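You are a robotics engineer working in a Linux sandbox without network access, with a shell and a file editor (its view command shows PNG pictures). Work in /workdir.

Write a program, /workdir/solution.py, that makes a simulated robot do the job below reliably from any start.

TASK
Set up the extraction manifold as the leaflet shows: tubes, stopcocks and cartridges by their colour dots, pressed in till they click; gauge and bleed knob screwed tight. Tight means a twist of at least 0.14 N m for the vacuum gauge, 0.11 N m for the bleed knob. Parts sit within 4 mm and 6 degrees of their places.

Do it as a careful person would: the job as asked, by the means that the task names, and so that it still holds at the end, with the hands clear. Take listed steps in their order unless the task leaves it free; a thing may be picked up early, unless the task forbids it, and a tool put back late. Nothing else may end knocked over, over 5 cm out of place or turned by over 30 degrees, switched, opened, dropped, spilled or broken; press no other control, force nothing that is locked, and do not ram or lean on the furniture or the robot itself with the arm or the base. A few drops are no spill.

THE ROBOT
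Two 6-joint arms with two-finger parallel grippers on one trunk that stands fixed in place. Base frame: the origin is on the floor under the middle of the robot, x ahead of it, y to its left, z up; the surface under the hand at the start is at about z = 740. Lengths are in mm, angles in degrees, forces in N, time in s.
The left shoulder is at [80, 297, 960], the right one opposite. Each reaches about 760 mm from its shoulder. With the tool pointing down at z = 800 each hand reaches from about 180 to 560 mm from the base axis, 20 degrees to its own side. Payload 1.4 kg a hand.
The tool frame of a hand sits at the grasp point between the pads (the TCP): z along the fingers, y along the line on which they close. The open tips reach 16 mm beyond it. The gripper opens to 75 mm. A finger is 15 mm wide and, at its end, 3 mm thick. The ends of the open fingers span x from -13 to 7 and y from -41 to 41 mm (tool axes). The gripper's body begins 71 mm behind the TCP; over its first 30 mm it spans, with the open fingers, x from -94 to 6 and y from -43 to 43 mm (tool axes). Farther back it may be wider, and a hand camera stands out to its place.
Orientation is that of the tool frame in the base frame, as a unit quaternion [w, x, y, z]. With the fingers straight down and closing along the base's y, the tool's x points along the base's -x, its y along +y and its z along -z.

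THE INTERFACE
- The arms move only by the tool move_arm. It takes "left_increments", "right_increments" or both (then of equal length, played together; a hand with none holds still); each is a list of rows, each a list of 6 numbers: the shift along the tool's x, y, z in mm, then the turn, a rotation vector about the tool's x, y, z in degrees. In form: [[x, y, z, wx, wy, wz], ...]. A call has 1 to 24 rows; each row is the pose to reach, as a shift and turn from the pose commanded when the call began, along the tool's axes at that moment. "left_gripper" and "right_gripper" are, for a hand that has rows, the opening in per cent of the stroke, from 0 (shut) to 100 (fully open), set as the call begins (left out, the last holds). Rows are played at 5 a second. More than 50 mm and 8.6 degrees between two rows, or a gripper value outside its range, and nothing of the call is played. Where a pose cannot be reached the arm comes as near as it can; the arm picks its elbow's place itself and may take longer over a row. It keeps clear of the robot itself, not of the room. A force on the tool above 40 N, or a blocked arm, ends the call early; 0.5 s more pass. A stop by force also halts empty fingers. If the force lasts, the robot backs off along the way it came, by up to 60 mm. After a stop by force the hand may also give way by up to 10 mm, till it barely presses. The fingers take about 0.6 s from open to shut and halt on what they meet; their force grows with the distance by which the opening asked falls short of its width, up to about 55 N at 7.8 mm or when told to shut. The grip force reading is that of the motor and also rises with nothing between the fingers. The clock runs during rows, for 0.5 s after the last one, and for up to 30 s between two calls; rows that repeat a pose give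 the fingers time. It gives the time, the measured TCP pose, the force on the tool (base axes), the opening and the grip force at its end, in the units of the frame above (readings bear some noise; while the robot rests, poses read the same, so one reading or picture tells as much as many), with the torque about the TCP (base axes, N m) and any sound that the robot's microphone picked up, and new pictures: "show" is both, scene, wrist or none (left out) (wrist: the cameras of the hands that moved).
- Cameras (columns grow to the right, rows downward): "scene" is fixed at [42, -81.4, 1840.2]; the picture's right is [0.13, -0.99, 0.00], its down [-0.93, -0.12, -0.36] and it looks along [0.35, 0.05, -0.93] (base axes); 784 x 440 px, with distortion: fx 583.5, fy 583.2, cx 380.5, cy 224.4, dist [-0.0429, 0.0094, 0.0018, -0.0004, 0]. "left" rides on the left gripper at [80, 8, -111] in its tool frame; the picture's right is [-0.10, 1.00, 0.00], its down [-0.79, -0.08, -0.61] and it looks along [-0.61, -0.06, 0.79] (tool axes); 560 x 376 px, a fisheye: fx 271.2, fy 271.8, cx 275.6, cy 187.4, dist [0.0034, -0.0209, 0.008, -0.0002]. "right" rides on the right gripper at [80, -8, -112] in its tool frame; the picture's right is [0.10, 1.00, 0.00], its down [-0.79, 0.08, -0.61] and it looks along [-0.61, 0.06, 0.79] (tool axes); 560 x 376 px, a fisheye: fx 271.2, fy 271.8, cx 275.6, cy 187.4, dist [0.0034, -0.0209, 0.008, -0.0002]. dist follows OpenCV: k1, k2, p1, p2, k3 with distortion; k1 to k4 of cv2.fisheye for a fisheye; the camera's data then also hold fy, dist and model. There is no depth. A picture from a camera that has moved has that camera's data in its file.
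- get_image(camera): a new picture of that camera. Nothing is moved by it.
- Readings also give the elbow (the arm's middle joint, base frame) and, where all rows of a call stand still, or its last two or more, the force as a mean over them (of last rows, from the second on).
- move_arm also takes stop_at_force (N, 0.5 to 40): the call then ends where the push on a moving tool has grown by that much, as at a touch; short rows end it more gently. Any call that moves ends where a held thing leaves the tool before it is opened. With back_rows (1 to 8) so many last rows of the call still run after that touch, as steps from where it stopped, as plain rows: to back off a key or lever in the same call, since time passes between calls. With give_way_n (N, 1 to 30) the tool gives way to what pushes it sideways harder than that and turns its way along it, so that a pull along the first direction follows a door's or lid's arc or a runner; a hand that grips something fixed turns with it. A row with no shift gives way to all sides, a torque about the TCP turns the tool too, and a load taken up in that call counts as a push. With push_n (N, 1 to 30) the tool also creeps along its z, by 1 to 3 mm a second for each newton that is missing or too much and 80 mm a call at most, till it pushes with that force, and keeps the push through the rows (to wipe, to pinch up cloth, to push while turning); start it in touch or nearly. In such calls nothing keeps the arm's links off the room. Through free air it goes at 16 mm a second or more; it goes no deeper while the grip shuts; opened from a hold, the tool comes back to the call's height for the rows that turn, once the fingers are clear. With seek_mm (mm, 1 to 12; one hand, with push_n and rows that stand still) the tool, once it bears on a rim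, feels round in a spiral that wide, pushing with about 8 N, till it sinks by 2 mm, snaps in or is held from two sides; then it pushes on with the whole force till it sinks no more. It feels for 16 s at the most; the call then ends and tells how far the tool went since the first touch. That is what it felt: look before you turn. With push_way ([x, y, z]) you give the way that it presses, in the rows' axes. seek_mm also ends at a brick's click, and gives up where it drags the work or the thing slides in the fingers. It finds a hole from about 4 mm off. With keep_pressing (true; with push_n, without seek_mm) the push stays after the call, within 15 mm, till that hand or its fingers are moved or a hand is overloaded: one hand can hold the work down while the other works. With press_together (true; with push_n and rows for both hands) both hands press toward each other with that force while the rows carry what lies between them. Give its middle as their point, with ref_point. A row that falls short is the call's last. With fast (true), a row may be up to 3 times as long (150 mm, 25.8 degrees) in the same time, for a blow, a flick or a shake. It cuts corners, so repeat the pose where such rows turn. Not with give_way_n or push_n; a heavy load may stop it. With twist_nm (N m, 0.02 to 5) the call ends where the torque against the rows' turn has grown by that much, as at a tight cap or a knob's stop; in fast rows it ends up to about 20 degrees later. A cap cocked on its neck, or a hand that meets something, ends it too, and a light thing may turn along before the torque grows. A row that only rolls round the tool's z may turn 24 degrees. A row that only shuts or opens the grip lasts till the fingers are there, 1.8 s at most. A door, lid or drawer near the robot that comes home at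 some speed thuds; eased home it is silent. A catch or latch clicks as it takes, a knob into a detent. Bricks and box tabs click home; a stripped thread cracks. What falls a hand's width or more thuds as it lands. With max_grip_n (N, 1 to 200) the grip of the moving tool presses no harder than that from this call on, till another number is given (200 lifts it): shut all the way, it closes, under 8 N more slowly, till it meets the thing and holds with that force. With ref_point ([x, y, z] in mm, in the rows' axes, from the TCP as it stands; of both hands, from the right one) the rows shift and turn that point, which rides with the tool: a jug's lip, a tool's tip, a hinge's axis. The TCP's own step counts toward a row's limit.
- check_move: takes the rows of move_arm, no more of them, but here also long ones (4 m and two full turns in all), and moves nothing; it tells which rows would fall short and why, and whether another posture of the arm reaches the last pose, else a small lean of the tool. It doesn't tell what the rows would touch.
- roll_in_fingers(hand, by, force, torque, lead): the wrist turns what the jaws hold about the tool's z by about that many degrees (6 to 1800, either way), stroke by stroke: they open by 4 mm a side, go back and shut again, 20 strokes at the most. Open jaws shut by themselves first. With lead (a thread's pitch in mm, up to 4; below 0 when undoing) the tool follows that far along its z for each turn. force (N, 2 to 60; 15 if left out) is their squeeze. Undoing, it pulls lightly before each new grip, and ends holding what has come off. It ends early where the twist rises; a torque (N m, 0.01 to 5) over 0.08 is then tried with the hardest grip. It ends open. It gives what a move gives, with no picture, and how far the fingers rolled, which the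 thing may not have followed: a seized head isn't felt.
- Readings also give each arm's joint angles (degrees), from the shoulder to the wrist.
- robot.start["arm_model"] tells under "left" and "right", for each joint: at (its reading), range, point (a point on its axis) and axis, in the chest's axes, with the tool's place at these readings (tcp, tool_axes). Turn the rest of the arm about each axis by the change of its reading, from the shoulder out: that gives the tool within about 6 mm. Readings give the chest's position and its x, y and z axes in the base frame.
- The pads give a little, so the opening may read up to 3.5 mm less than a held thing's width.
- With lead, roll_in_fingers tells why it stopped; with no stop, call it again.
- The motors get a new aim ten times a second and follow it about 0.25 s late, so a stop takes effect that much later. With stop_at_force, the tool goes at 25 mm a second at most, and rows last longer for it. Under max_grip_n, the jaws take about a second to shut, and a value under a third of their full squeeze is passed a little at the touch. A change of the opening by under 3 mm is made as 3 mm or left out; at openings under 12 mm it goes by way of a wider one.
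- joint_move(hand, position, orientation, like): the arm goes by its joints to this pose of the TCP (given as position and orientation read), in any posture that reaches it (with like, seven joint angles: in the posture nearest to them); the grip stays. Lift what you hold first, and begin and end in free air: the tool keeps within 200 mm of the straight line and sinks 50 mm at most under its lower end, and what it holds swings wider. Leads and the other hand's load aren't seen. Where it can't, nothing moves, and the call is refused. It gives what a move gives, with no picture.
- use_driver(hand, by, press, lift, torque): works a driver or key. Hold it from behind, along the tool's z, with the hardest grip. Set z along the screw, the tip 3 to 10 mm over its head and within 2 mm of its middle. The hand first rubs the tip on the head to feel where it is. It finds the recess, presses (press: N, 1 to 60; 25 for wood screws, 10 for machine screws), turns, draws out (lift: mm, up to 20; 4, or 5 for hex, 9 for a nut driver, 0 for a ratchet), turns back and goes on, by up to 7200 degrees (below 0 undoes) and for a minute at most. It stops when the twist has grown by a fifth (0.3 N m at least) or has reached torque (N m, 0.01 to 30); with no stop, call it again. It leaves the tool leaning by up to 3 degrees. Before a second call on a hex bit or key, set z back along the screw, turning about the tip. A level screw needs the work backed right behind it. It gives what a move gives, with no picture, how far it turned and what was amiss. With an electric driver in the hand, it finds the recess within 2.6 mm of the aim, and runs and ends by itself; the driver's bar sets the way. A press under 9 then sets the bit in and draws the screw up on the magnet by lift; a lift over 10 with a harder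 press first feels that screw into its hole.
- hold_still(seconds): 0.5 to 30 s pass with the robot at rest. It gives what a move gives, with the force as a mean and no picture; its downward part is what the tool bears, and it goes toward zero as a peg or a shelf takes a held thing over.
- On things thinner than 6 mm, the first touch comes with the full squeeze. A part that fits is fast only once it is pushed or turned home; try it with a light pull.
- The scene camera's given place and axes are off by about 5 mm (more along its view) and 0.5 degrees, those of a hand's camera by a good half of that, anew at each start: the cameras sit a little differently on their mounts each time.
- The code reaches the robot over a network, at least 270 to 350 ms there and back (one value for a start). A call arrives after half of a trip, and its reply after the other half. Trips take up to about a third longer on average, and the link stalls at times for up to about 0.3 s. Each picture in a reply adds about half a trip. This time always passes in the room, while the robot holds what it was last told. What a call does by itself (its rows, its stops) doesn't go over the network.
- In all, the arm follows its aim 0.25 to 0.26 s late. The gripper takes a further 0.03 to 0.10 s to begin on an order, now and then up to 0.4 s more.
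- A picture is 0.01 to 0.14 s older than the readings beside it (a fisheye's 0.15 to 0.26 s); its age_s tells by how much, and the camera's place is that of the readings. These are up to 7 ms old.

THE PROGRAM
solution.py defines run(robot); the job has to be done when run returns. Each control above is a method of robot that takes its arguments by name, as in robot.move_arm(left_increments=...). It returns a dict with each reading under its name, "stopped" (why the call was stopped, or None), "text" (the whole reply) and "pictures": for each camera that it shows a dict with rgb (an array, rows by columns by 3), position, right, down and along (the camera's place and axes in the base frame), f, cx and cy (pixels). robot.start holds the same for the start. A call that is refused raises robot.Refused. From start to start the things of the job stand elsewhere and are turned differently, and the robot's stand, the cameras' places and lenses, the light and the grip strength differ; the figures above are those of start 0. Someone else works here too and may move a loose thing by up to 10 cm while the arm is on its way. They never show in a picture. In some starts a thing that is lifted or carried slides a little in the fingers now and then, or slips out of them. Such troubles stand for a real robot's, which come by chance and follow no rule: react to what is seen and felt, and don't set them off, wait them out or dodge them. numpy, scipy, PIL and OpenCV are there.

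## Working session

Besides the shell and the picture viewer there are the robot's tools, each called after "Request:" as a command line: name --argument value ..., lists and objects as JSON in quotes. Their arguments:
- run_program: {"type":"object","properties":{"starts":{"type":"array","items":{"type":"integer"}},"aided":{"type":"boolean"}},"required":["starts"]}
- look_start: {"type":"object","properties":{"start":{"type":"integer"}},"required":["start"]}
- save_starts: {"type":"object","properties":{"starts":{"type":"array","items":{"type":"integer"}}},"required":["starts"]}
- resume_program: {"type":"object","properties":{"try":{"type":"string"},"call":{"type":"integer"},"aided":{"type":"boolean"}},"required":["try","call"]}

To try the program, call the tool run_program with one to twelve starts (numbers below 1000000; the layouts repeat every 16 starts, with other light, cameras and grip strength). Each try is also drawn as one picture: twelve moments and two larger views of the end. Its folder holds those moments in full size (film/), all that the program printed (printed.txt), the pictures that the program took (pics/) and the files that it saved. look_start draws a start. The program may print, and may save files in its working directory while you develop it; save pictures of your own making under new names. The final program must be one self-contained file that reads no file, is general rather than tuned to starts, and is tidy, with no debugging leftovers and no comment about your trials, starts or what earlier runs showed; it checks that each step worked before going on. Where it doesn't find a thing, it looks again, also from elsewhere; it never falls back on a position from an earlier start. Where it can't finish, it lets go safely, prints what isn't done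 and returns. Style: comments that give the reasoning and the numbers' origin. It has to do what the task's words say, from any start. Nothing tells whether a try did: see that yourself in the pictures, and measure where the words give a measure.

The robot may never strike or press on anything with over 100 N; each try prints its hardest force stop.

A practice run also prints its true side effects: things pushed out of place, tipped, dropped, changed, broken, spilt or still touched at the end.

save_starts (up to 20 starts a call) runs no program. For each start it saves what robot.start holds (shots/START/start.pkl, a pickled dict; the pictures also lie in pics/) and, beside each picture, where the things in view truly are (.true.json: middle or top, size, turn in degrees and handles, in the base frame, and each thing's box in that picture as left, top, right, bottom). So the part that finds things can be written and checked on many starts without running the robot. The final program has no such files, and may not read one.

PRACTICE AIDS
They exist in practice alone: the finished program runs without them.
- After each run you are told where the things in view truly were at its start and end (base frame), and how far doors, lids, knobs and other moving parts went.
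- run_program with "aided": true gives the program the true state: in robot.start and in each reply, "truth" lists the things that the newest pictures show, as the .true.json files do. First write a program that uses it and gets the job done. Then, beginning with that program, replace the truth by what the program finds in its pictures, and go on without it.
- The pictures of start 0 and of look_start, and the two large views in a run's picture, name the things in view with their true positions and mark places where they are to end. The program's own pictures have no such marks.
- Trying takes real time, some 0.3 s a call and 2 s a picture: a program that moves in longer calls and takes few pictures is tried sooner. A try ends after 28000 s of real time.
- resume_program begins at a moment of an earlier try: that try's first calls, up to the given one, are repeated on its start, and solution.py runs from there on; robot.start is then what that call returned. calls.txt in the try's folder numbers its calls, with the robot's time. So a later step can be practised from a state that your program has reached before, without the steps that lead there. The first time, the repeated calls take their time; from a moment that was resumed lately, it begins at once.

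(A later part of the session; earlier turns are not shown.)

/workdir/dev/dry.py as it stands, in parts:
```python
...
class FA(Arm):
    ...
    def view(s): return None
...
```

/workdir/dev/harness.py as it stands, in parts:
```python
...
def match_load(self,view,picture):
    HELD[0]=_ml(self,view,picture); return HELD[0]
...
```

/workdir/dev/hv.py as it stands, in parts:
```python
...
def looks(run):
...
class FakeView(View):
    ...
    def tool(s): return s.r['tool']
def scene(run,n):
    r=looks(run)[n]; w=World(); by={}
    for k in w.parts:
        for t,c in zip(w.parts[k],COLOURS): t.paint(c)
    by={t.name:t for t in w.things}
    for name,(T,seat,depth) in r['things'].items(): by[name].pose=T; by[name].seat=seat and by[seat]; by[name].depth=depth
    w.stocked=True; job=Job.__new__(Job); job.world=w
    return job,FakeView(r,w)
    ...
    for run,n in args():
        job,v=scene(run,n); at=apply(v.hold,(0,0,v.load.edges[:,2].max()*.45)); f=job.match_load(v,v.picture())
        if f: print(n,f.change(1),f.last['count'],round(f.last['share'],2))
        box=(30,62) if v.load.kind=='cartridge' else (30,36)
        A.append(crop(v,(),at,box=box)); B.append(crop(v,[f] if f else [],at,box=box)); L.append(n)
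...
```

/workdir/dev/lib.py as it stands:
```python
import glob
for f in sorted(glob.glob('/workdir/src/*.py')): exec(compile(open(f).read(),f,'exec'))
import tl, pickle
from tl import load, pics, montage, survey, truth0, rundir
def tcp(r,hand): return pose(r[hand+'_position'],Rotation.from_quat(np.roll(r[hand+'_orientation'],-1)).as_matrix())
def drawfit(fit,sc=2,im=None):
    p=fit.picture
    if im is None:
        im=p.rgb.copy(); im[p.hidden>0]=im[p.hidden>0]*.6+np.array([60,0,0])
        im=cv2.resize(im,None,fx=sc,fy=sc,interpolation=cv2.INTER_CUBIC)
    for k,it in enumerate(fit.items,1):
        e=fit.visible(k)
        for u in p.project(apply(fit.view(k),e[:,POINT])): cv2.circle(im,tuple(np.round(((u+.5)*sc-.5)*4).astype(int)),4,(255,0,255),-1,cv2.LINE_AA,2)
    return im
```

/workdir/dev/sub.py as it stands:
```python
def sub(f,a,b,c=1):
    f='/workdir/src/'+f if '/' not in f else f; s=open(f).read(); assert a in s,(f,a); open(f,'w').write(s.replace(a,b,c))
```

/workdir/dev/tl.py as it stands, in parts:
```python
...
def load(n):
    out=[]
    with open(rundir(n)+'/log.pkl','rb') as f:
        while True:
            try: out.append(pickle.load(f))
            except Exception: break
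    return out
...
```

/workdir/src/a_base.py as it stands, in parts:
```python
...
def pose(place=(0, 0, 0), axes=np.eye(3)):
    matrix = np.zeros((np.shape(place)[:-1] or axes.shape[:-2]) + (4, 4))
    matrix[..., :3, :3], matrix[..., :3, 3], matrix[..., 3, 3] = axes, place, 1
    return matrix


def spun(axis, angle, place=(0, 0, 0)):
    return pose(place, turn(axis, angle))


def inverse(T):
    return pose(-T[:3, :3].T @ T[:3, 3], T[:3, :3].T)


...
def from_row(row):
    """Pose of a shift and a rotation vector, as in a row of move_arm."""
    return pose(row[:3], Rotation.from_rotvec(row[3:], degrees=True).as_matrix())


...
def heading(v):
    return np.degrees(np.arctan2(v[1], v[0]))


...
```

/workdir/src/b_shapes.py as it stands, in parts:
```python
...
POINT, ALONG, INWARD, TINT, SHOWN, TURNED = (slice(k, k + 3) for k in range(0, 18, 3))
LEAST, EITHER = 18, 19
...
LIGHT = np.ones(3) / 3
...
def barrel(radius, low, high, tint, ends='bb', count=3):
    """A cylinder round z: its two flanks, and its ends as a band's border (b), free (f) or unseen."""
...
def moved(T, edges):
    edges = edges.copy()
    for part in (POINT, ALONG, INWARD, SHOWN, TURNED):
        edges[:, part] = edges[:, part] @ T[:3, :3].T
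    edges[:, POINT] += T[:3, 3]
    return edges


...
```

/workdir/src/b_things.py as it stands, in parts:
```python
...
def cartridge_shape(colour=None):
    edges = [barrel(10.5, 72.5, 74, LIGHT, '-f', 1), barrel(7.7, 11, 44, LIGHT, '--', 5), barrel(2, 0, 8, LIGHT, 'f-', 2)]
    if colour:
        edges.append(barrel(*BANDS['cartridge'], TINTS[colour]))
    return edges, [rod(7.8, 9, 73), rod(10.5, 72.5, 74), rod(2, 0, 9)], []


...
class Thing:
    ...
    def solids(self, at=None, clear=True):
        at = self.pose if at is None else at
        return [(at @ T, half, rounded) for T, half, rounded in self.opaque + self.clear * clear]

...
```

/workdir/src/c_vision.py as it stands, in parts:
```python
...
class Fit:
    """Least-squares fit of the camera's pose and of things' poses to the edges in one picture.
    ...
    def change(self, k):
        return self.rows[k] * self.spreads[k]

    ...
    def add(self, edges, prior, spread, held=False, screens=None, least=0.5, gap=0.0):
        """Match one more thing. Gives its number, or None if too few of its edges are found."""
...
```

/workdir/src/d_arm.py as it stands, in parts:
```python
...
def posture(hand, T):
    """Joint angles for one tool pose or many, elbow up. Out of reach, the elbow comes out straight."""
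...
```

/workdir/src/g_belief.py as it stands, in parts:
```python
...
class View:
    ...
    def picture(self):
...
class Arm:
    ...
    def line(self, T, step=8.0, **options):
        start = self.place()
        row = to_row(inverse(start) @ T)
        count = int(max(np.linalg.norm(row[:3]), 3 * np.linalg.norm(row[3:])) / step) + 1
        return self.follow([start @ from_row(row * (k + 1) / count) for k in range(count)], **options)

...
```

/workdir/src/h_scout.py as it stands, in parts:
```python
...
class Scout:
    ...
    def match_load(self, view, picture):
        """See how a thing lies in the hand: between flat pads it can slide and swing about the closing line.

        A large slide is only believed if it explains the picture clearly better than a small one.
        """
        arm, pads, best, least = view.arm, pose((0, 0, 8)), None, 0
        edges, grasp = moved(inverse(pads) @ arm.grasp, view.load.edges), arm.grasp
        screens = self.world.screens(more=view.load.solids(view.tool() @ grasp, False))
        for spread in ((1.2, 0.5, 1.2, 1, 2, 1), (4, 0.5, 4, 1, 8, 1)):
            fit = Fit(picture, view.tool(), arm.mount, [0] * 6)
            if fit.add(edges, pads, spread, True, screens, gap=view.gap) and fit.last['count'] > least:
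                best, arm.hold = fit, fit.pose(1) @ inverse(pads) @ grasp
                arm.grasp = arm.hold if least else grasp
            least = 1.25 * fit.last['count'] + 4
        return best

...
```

View /workdir/v/a.png

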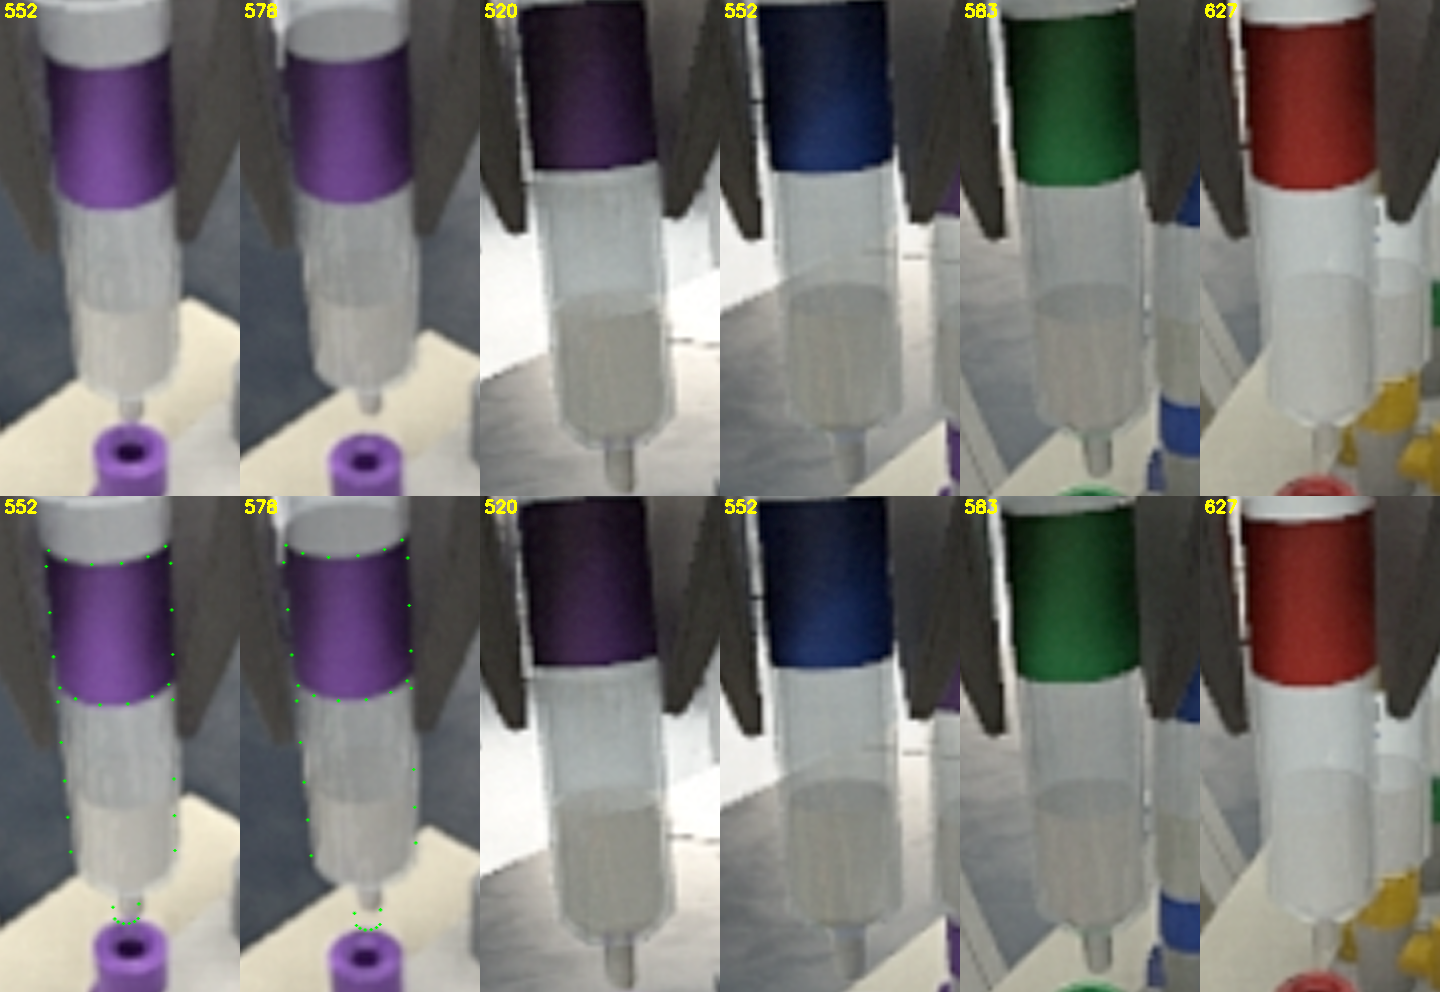

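```bash
cd /workdir/dev; OMP_NUM_THREADS=1 python hv.py 022_13:437,460,482 022_0:406,451,496 2>&1 | tail
```

```text
482 [ 0.1  0.1  0.2 -0.2 -0.2  0.3] 19 0.68
406 [-0.8 -0.1 -0.8 -0.  -0.1  0. ] 13 0.52
451 [ 1.2 -0.2  1.  -0.  -0.6 -0.1] 13 0.5
```

View /workdir/v/a.png

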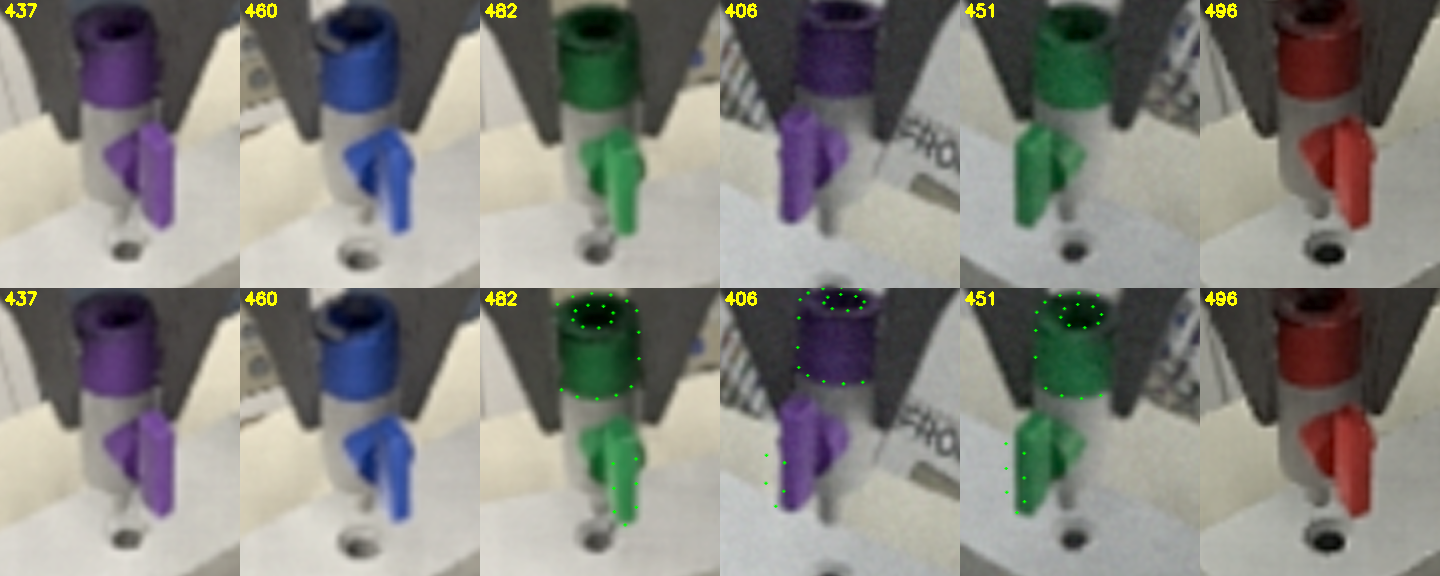

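```bash
cd /workdir/dev; cat > t32.py <<'E'
from hv import *
tr={'022_start13':dict(red=0,yellow=-1,green=1,blue=-12,purple=-8),'022_start0':dict(red=-12,yellow=-2,green=8,blue=5,purple=10)}
for run in tr:
    for n,r in looks(run).items():
        if r['load'] and 'stopcock' in r['load']:
            g=inverse(r['grasp']); az=heading(g[:3,1])-90; e=tr[run][r['load'].split()[0]]; print(run,n,r['load'],round(az),e,'->',round(az-e),r['gap'])
E
python t32.py
```

```text
022_start13 435 purple stopcock 60 -8 -> 68 10.3
022_start13 437 purple stopcock 60 -8 -> 68 10.3
022_start13 458 blue stopcock 60 -12 -> 72 10.4
022_start13 460 blue stopcock 60 -12 -> 72 10.4
022_start13 480 green stopcock 80 1 -> 79 10.7
022_start13 482 green stopcock 80 1 -> 79 10.7
022_start13 505 yellow stopcock -250 -1 -> -249 10.3
022_start13 507 yellow stopcock -250 -1 -> -249 10.3
022_start13 528 red stopcock 90 0 -> 90 10.8
022_start13 530 red stopcock 90 0 -> 90 10.8
022_start0 404 purple stopcock -240 10 -> -250 10.3
022_start0 406 purple stopcock -240 10 -> -250 10.3
022_start0 426 blue stopcock -240 5 -> -245 10.4
022_start0 428 blue stopcock -240 5 -> -245 10.4
022_start0 449 green stopcock -240 8 -> -248 10.3
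022_start0 451 green stopcock -240 8 -> -248 10.3
022_start0 472 yellow stopcock 60 -2 -> 62 10.4
022_start0 474 yellow stopcock 60 -2 -> 62 10.4
022_start0 494 red stopcock 60 -12 -> 72 10.4
022_start0 496 red stopcock 60 -12 -> 72 10.4
```

```bash
cd /workdir/dev; python - <<'E'
from sub import sub
sub('b_things.py',"""    edges = [barrel(10.5, 72.5, 74, LIGHT, '-f', 1), barrel(7.7, 11, 44, LIGHT, '--', 5), barrel(2, 0, 8, LIGHT, 'f-', 2)]
""","""    edges = [barrel(10.5, 72.5, 74, LIGHT, '-f', 1), barrel(7.7, 11, 44, LIGHT, '--', 5), barrel(1.9, 0, 6, LIGHT, 'f-')]
""")
sub('h_scout.py','''        """See how a thing lies in the hand: between flat pads it can slide and swing about the closing line.

        A large slide is only believed if it explains the picture clearly better than a small one.
        """
        arm, pads, best, least = view.arm, pose((0, 0, 8)), None, 0
        edges, grasp = moved(inverse(pads) @ arm.grasp, view.load.edges), arm.grasp
        screens = self.world.screens(more=view.load.solids(view.tool() @ grasp, False))
        for spread in ((1.2, 0.5, 1.2, 1, 2, 1), (4, 0.5, 4, 1, 8, 1)):
            fit = Fit(picture, view.tool(), arm.mount, [0] * 6)
            if fit.add(edges, pads, spread, True, screens, gap=view.gap) and fit.last['count'] > least:
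''','''        """See how a thing lies in the hand: between flat pads it can slide, swing about the closing line and roll.

        A large slide is only believed if it explains the picture clearly better than a small one.
        """
        arm, thing, grasp, best, least = view.arm, view.load, view.arm.grasp, None, 0
        pads = spun(1, heading(grasp[[2, 0], 2]), (0, 0, 8))
        edges, roll = moved(inverse(pads) @ grasp, thing.edges), 8 if thing.kind == 'stopcock' else 0.7
        # Anything may lie behind a held thing, so its pale parts can as well be the darker side of an edge.
        edges[edges[:, TINT].min(1) > 0, EITHER] = 1
        screens = self.world.screens(more=thing.solids(view.tool() @ grasp, False))
        for spread in ((1.2, 0.5, 0.7, 1, 2.5, roll), (4, 0.5, 4, 1, 8, roll)):
            fit = Fit(picture, view.tool(), arm.mount, [0] * 6)
            if fit.add(edges, pads, spread, True, screens, 0.4, view.gap) and fit.last['count'] > least:
''')
E
sed -i 's/box=(30,62) if/box=(30,66) if/; s/edges\[:,2\].max()\*.45/edges[:,2].max()*.4/' hv.py
OMP_NUM_THREADS=1 python hv.py 022_13:552,578 022_0:520,552,583,627 2>&1 | tail
```

```text
552 [-0.6 -0.7 -0.2 -1.   0.2 -0. ] 43 0.91
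578 [-0.2 -0.7 -0.  -1.3 -1.   0. ] 41 0.85
520 [-0.9 -0.4 -0.6 -0.2  1.8  0. ] 26 0.55
552 [-0.2 -0.   0.2  0.3 -0.3  0. ] 35 0.7
583 [-0.2 -0.3 -0.  -0.5 -1.   0. ] 35 0.7
627 [-0.2  0.1 -0.4  0.4 -0.8 -0. ] 38 0.83
```

View /workdir/v/a.png

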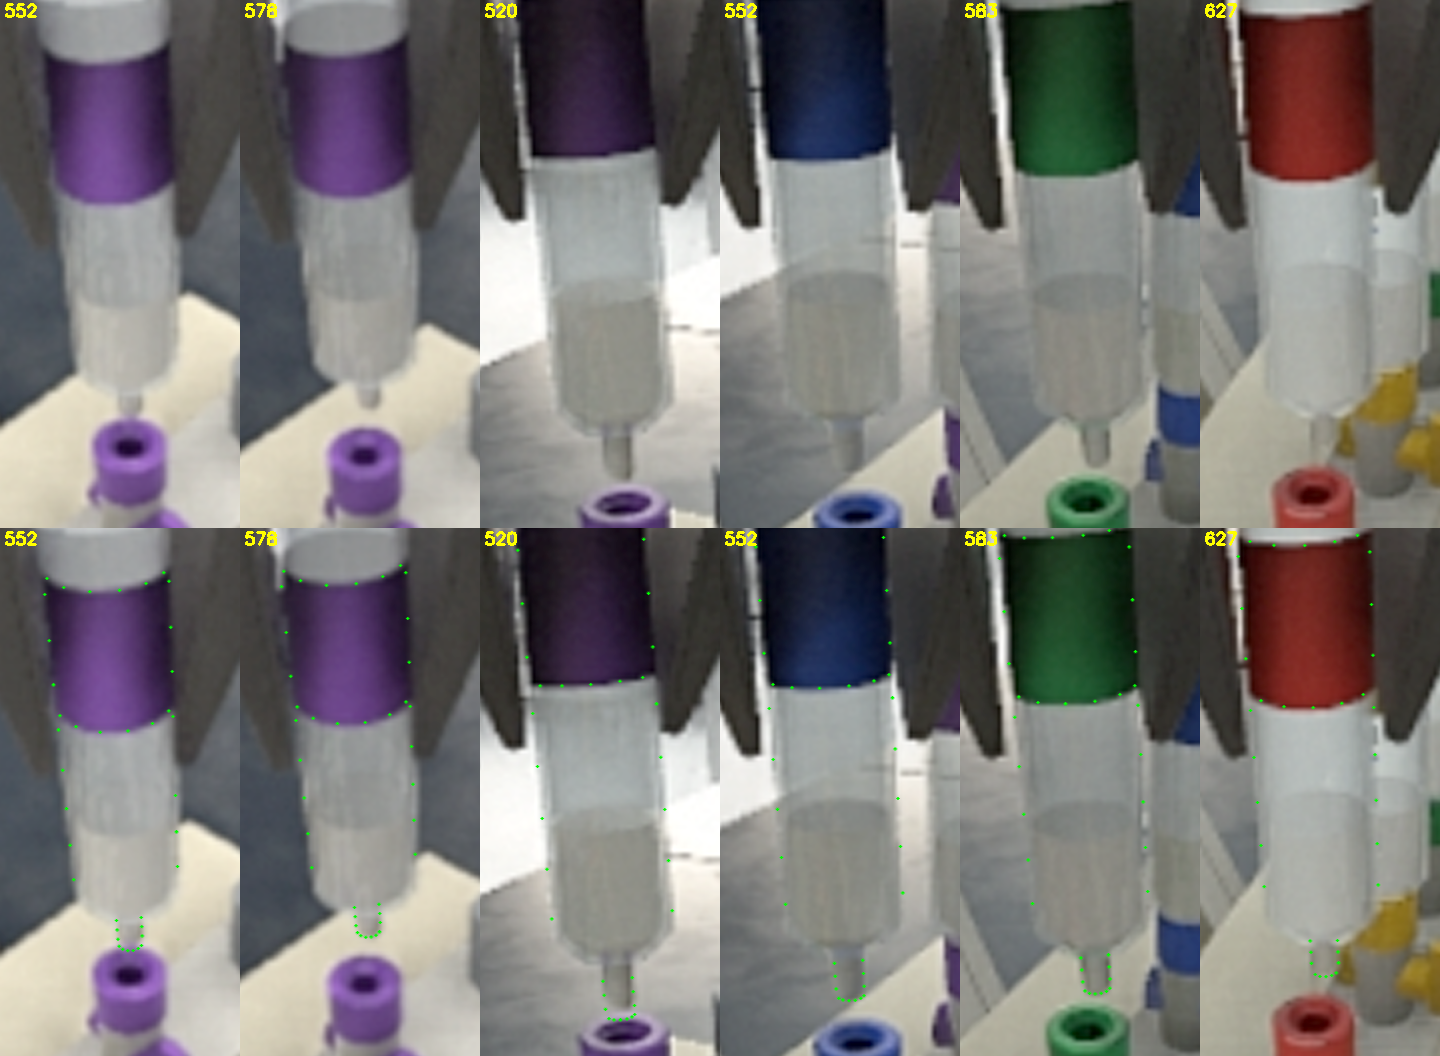

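```bash
cd /workdir/dev; cat > t33.py <<'E'
from lib import *
import sys
np.set_printoptions(precision=2,suppress=True,linewidth=200)
def series(run,hand):
    L=load(run+'*'); cmd=tcp(L[0][3],hand); out=[]
    for i,name,kw,o in L[1:]:
        if name!='move_arm' or hand+'_increments' not in kw or 'refused' in o: continue
        rows=kw[hand+'_increments']; path=np.array([posture(hand,cmd)]+[posture(hand,cmd@from_row(np.array(r))) for r in rows]); cmd=cmd@from_row(np.array(rows[-1]))
        if o['stopped']: cmd=tcp(o,hand)
        out.append(dict(i=i,path=path,q=posture(hand,tcp(o,hand)),j=np.delete(o[hand+'_joint angles'],2),F=np.array(o[hand+'_wrist_force']),stop=o['stopped'],text=o['text'],kw=kw,read=tcp(o,hand),cmd=cmd))
    return out
if __name__=='__main__':
  S=series('022_start13','left')
  for s in S:
    if s['stop']: print(s['i'],'STOP',s['stop'][:60])
    if 446<s['i']<464 or 547<s['i']<563: print(s['i'],'move',s['path'][-1]-s['path'][0],'lag',s['path'][-1]-s['q'])
  print(S[-5]['text'])
E
python t33.py
```

```text
81 STOP stopped in row 5 (left hand): the force on the tool changed 
82 STOP stopped in row 3 (left hand): the force on the tool changed 
101 STOP stopped in row 4 (left hand): the force on the tool changed 
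295 STOP stopped in row 14 (left hand): the force on the tool changed
333 STOP stopped in row 14 (left hand): the force on the tool changed
378 STOP stopped in row 17 (left hand): the force on the tool changed
447 move [ 0.08 -5.16  0.78  4.4   0.06  0.01] lag [ 0.04  0.04 -0.21  0.23  0.03 -0.13]
448 move [-55.5  -26.93  65.58 -32.74 -17.87 -56.56] lag [ 0.22 -0.47  0.05 -0.01  0.09  0.12]
449 move [-0.03  3.82  4.07 -8.04  0.05 -0.06] lag [ 0.07 -0.02 -0.27  0.42  0.13 -0.05]
451 move [-0.19  1.78  0.89 -2.28  0.12 -0.15] lag [ 0.06 -0.21 -0.04  0.05  0.24 -0.16]
452 move [-0.12  2.44  1.78 -4.64  0.06 -0.21] lag [ 0.12 -0.24  0.01  0.05  0.24 -0.24]
453 move [0. 0. 0. 0. 0. 0.] lag [ 0.08 -0.15 -0.22  0.31  0.24  0.07]
454 move [ 0.07 -4.28 -2.56  6.83  0.    0.11] lag [ 0.15 -0.42 -0.24  0.54  0.31  0.05]
455 move [ 0.06 -3.91 -3.92  7.85 -0.04  0.17] lag [ 0.17 -0.22 -0.31  0.43  0.27  0.17]
456 move [ 51.87  21.26 -56.74  29.82  16.35  53.67] lag [ 0.06  0.36 -0.69  0.42  0.29  0.1 ]
457 move [-0.04  4.86  0.13 -5.07  0.01  0.  ] lag [ 0.02  0.29 -0.46  0.13  0.16 -0.12]
459 move [-0.04 -0.56  4.75 -4.35 -0.12 -0.28] lag [ 0.02 -0.25  0.27 -0.37 -0.01 -0.35]
461 move [-0.07 -0.36  1.22 -1.05 -0.19 -0.36] lag [ 0.05  0.04 -0.36  0.17 -0.   -0.16]
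462 move [ 0.01  0.15  0.11 -0.19 -0.06  0.16] lag [-0.03  0.27 -0.63  0.4  -0.12 -0.08]
463 move [-0.08  0.28  0.99 -1.1  -0.11  0.08] lag [-0.06  0.47 -0.77  0.36 -0.31 -0.06]
548 move [  0.13  -7.3  -31.97  39.26   0.03   0.23] lag [ 0.2  -0.03 -0.16  0.    0.04  0.49]
549 move [ 37.61  22.51 -27.68   5.46  -0.69   0.8 ] lag [ 0.01  1.27 -2.24  1.24 -0.04 -0.18]
551 move [ 0.33  3.81 -3.41  2.71  0.73 -0.39] lag [-0.01  0.54 -1.08  0.74  0.05 -0.03]
553 move [-0.25 -5.07 10.05 -7.81 -0.56  0.18] lag [-0.08  0.1  -0.59  0.21 -0.02  0.17]
554 move [-0.11 -0.6   1.19 -1.27 -0.07  0.16] lag [-0.14  0.09 -0.61  0.47 -0.07 -0.06]
555 move [-0.06 -0.23  1.69 -1.24 -0.04 -0.23] lag [-0.07  0.54 -0.7   0.57 -0.05 -0.29]
556 move [-0.07 -0.37  0.38  0.48 -0.01  0.23] lag [ 0.03  0.19 -0.21  0.9   0.23 -0.07]
557 move [ 0.   -0.09 -0.42 -0.47 -0.02  0.  ] lag [-0.07 -0.11  0.16 -0.03  0.14 -0.15]
558 move [-0.06  0.46 -2.57  2.03 -0.22  0.08] lag [-0.11  0.09 -0.31  0.43 -0.01  0.08]
559 move [ 0.16  0.49 -0.64  0.96  0.29 -0.19] lag [-0.1   0.35 -0.72  0.76 -0.15 -0.08]
561 move [ 0.08 -2.06  4.59 -3.95  0.13 -0.25] lag [-0.08  0.33 -1.18  0.67 -0.02 -0.12]
562 move [ 0.03 -0.12  0.25 -0.78  0.13  0.06] lag [-0.03  0.15 -0.58  0.22  0.16 -0.03]
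time: 1524.5
left_position: [442.8, 166.5, 953.0]
left_orientation: [0.244, 0.412, 0.865, -0.151]
left_wrist_force: [0.3, 0.1, -0.7]
left_mean force: [-0.43, 0.13, -0.48]
left_ft_torque: [0.01, -0.02, -0.02]
left_finger_gap: 37.4
left_finger_force: 0.1
left_joint angles: [13.3, 14.3, 0.0, 97.0, 43.3, 67.6, -32.5]
left_elbow: [143.1, 280.2, 1215.8]
right_position: [280.4, -561.9, 976.3]
right_orientation: [0.154, 0.395, 0.902, -0.079]
right_wrist_force: [0.4, -0.3, -0.7]
right_mean force: [0.5, -0.77, 0.33]
right_ft_torque: [0.01, 0.01, -0.02]
right_finger_gap: 39.6
right_finger_force: 0.1
right_joint angles: [-49.4, 6.4, 0.0, 98.6, 55.1, 90.5, -2.3]
right_elbow: [91.9, -337.0, 1222.1]
left joints allow a turn about the tool's z of: [80.0, -160.0]
chest position: [0.1, -0.2, 959.8]
chest axes: [[1.0, 0.0, 0.0], [0.0, 1.0, 0.0], [0.0, 0.0, 1.0]]
```

```bash
cd /workdir/dev; cat > t34.py <<'E'
from hv import *
kinds=sys.argv[1].split(',')
for run in sys.argv[2:]:
    run=run.replace('_','_start')
    for n,r in looks(run).items():
        if r['load'] and r['load'].split()[-1] in kinds:
            job,v=scene(run,n); f=job.match_load(v,v.picture())
            print(run,n,r['load'],*([f.change(1),'foot',(v.tool()@v.arm.hold-v.tool()@r['grasp'])[:3,3],f.last['count'],round(f.last['share'],2),'WIDE'*int(f.spreads[1][0]>3)] if f else ['--']))
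E
OMP_NUM_THREADS=1 python t34.py stopcock,plug,gauge,knob,cartridge 022_13 022_0 | sed -e 's/  */ /g' -e 's/022_start//'; OMP_NUM_THREADS=1 python hv.py 022_13:415,437,460,507 022_0:384,406,474,496 >/dev/null
```

```text
13 76 gauge [-1. -0.4 -0.7 -0.6 -0.5 0. ] foot [-0.7 -0.8 -0.7] 36 0.59 
13 78 gauge [-0.6 -0.3 -0.5 -0.2 -1.4 -0. ] foot [ 0.2 -0.4 -0.5] 39 0.64 
13 143 knob [-0.4 0.1 -0.2 0.1 -1.9 -0. ] foot [ 0.2 0.4 -0.2] 24 0.8 
13 145 knob [-0.4 0.1 -0.2 0. -0.9 0. ] foot [-0.1 0.1 -0.2] 30 1.0 
13 347 purple cartridge [-0.4 0. -0.2 0.5 3.6 0. ] foot [-4.5 0.8 -0.4] 29 0.62 
13 350 purple cartridge [ 0.4 -0. 0.3 0.4 -1.7 -0. ] foot [ 1.8 0.6 -1.4] 36 0.71 
13 353 purple cartridge [-0.1 -0.1 0.2 0.5 -0.1 -0. ] foot [0. 0.5 0.2] 27 0.6 
13 355 purple cartridge [ 0.2 -0. 0.2 0.1 0.5 -0. ] foot [-0.4 0.1 0.1] 24 0.62 
13 373 purple cartridge [ 0.7 0.2 0.7 0.3 3.9 -0. ] foot [-2.3 0.3 0.8] 28 0.76 
13 375 purple cartridge [ 1.8 -0. 0.9 0.4 -0.7 0. ] foot [2.2 0.3 1. ] 31 0.82 
13 413 plug [-0.3 0.2 -0.2 0. 0.2 0. ] foot [-0.2 0.4 -0.3] 9 0.53 
13 415 plug [-0.4 -0. -0.2 -0.1 0.8 -0. ] foot [-0.6 0.4 -0.2] 12 0.71 
13 435 purple stopcock [ 0.1 0.1 -0. 0.3 0.5 -9.1] foot [-0.1 0.3 -0. ] 18 0.64 
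13 437 purple stopcock [ 0.1 0.1 0. 0.3 0.5 -9.4] foot [-0. 0.2 -0. ] 16 0.57 
13 458 blue stopcock [ -0.3 0.2 -0.1 0.3 -0. -11.3] foot [-0.1 0.4 -0.1] 17 0.63 
13 460 blue stopcock [ -0.3 0.2 -0.1 0.3 -0.2 -10.5] foot [ 0. 0.4 -0.1] 21 0.75 
13 480 green stopcock [-0.2 0.1 -0.1 0. -0.3 -1.1] foot [-0. 0.2 -0.1] 17 0.65 
13 482 green stopcock [-0.2 0. -0.2 0.1 -0.2 -1.3] foot [-0.1 0. -0.2] 18 0.64 
13 505 yellow stopcock [ 0. -0. -0. -0.1 -0.2 3.3] foot [ 0.1 0. -0. ] 11 0.42 
13 507 yellow stopcock [-0.3 0.1 -0.3 -0.1 0. 3.3] foot [-0.3 -0.1 -0.3] 13 0.5 
13 528 red stopcock [-0.4 0.1 -0.2 0.1 -0.7 -0.2] foot [-0. 0.1 -0.2] 20 0.71 
13 530 red stopcock [-0.3 0.1 -0.2 0.1 -0.8 -0.1] foot [ 0. 0.1 -0.2] 22 0.79 
13 550 purple cartridge [-0.2 -0.7 -0.2 -1. -0.7 -0. ] foot [-0.5 -1.3 -0.2] 38 0.79 
13 552 purple cartridge [-0.6 -0.7 -0.2 -1. 0.2 -0. ] foot [-1.4 -0.8 -0.2] 43 0.91 
13 560 purple cartridge [-1.1 -0.6 -0.2 -1.1 1.8 0. ] foot [-2.8 0.2 -0.2] 37 0.79 
13 570 purple cartridge [-1.2 -0.6 -0.2 -1.2 1.8 0. ] foot [-2.9 0.2 -0.2] 37 0.79 
13 578 purple cartridge [-0.2 -0.7 -0. -1.3 -1. 0. ] foot [-0.5 -1.6 -0. ] 41 0.85 
13 600 blue cartridge [-0.3 0.4 -0.1 0.7 -1.2 -0. ] foot [ 1.2 0. -0.1] 38 0.76 
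13 602 blue cartridge [-0.1 0.4 -0.3 0.8 -0.9 -0. ] foot [ 1.1 0.1 -0.3] 38 0.76 
13 610 blue cartridge [ 0.1 0.9 0.1 1.4 -1.5 -0. ] foot [2.4 0.1 0.1] 38 0.78 
13 630 green cartridge [ 0.2 -0.6 0.6 -1.3 -1.5 0. ] foot [-0.5 -2. 0.6] 42 0.82 
13 632 green cartridge [-0.2 -0.6 0.5 -1. -0.2 0. ] foot [-1.1 -0.7 0.5] 36 0.72 
13 640 green cartridge [ 0.3 -0.7 0.7 -1.3 -1.8 0. ] foot [-0.4 -2.3 0.7] 43 0.86 
13 663 yellow cartridge [-0.2 0.4 -0.4 0.5 -1.1 -0. ] foot [ 1. -0.1 -0.5] 40 0.77 
13 665 yellow cartridge [-0.4 0.3 -0.4 0.4 -1.1 -0. ] foot [ 0.8 -0. -0.4] 42 0.81 
13 685 red cartridge [-0.4 -0.8 0.2 -0.8 -0.7 0.1] foot [-1.1 -0.9 0.1] 36 0.75 
13 687 red cartridge [-1.1 -0.6 0.2 -0.5 0.7 0. ] foot [-1.8 0.8 0.2] 35 0.73 
13 695 red cartridge [-0.3 -0.8 0.2 -1.2 -0.8 0. ] foot [-1.2 -1.2 0.2] 38 0.78 
0 75 gauge [ 0.2 0.2 0. -0.1 -1.4 -0. ] foot [ 0.7 0.5 -0. ] 39 0.64 
0 77 gauge [ 0.2 0.3 -0.1 -0.1 -0.7 -0. ] foot [ 0.4 0.4 -0.1] 41 0.67 
0 133 knob [-0.2 0.2 -0.1 0.3 -0.2 -0. ] foot [-0.1 0.3 -0.1] 28 0.93 
0 135 knob [-0.2 0.2 -0.1 0.2 0.5 0. ] foot [-0.5 0.3 -0.1] 27 0.9 
0 331 purple cartridge [-0.3 -0.2 -0.2 -0.3 -0.7 -0. ] foot [ 0.3 -0.6 -0.2] 29 0.57 
0 333 purple cartridge [-0.1 -0.2 -0.3 -0.1 -0.5 -0. ] foot [ 0.3 -0.4 -0.2] 33 0.65 
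0 382 plug [0. 0.2 0.1 0. 1.2 0. ] foot [-0.5 0.1 0.1] 14 0.78 
0 384 plug [0. 0.2 0.1 0.1 1.1 0. ] foot [-0.4 0.2 0.1] 14 0.78 
0 404 purple stopcock [ 0.6 -0.1 0.6 -0.3 0.6 9.7] foot [0.4 0.1 0.6] 16 0.59 
0 406 purple stopcock [ 0.8 -0.1 0.8 -0.3 0.2 9.8] foot [0.7 0.3 0.8] 19 0.7 
0 426 blue stopcock [ 0.2 -0.1 0.6 -0. -0.1 2.6] foot [0.3 0.1 0.5] 14 0.52 
0 428 blue stopcock [ 0.3 -0.1 0.6 0. -0.2 2.2] foot [0.4 0.1 0.6] 16 0.59 
0 449 green stopcock [-1.3 -0.1 -0.6 -0.1 -0.6 8.3] foot [-0.7 -0.8 -0.6] 17 0.61 
0 451 green stopcock [-1.6 -0.2 -0.8 -0.1 -0.7 7.4] foot [-0.9 -0.9 -0.8] 18 0.64 
0 472 yellow stopcock [-0.1 0.1 0. 0.1 -0.3 -3. ] foot [0.1 0.1 0. ] 21 0.75 
0 474 yellow stopcock [-0.3 0.1 -0.2 0.1 0.3 -2.2] foot [-0.3 0.4 -0.2] 16 0.59 
0 494 red stopcock [ 1. 0. 0.5 0.5 0.5 -12.8] foot [ 0.9 -0. 0.5] 15 0.58 
0 496 red stopcock [ 1. -0. 0.4 0.5 0.6 -12.5] foot [0.8 0. 0.4] 14 0.52 
0 518 purple cartridge [-0. -0.5 -0.3 -0.5 -1.6 0.1] foot [ 0.2 -1.5 -0.4] 27 0.57 
0 520 purple cartridge [-0.9 -0.4 -0.6 -0.2 1.8 0. ] foot [-2. 1.2 -0.6] 26 0.55 
0 528 purple cartridge [-0.4 -0. -0.3 0.5 0.3 0. ] foot [-0.2 0.7 -0.3] 36 0.77 
0 550 blue cartridge [ 0.2 -0.1 0.4 0.5 -1.3 0. ] foot [ 1.1 -0.7 0.4] 30 0.6 
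0 552 blue cartridge [-0.2 -0. 0.2 0.3 -0.3 0. ] foot [0.2 0.1 0.2] 35 0.7 
0 560 blue cartridge [-0.6 0.1 0.2 0.5 1.1 0. ] foot [-0.6 1.3 0.2] 32 0.64 
0 581 green cartridge [-0.3 -0.4 0.1 -0.1 -0.6 0. ] foot [-0.2 -0.4 0.1] 39 0.76 
0 583 green cartridge [-0.2 -0.3 -0. -0.5 -1. 0. ] foot [-0.2 -0.9 -0.1] 35 0.7 
0 603 yellow cartridge [ 0.5 -0.5 0.6 -1. -1.9 0. ] foot [ 0.1 -2.4 0.6] 42 0.84 
0 605 yellow cartridge [ 0.7 -0.5 0.5 -1. -1.8 0. ] foot [ 0.2 -2.3 0.5] 42 0.84 
0 625 red cartridge [-0.2 0.1 -0.3 0.6 -1.4 -0. ] foot [ 0.9 -0.5 -0.3] 39 0.85 
0 627 red cartridge [-0.2 0.1 -0.4 0.4 -0.8 -0. ] foot [ 0.6 -0.1 -0.4] 38 0.83 
0 635 red cartridge [-0.6 0.2 -0.6 0.5 0.9 -0. ] foot [-0.1 1.4 -0.6] 41 0.89 
```

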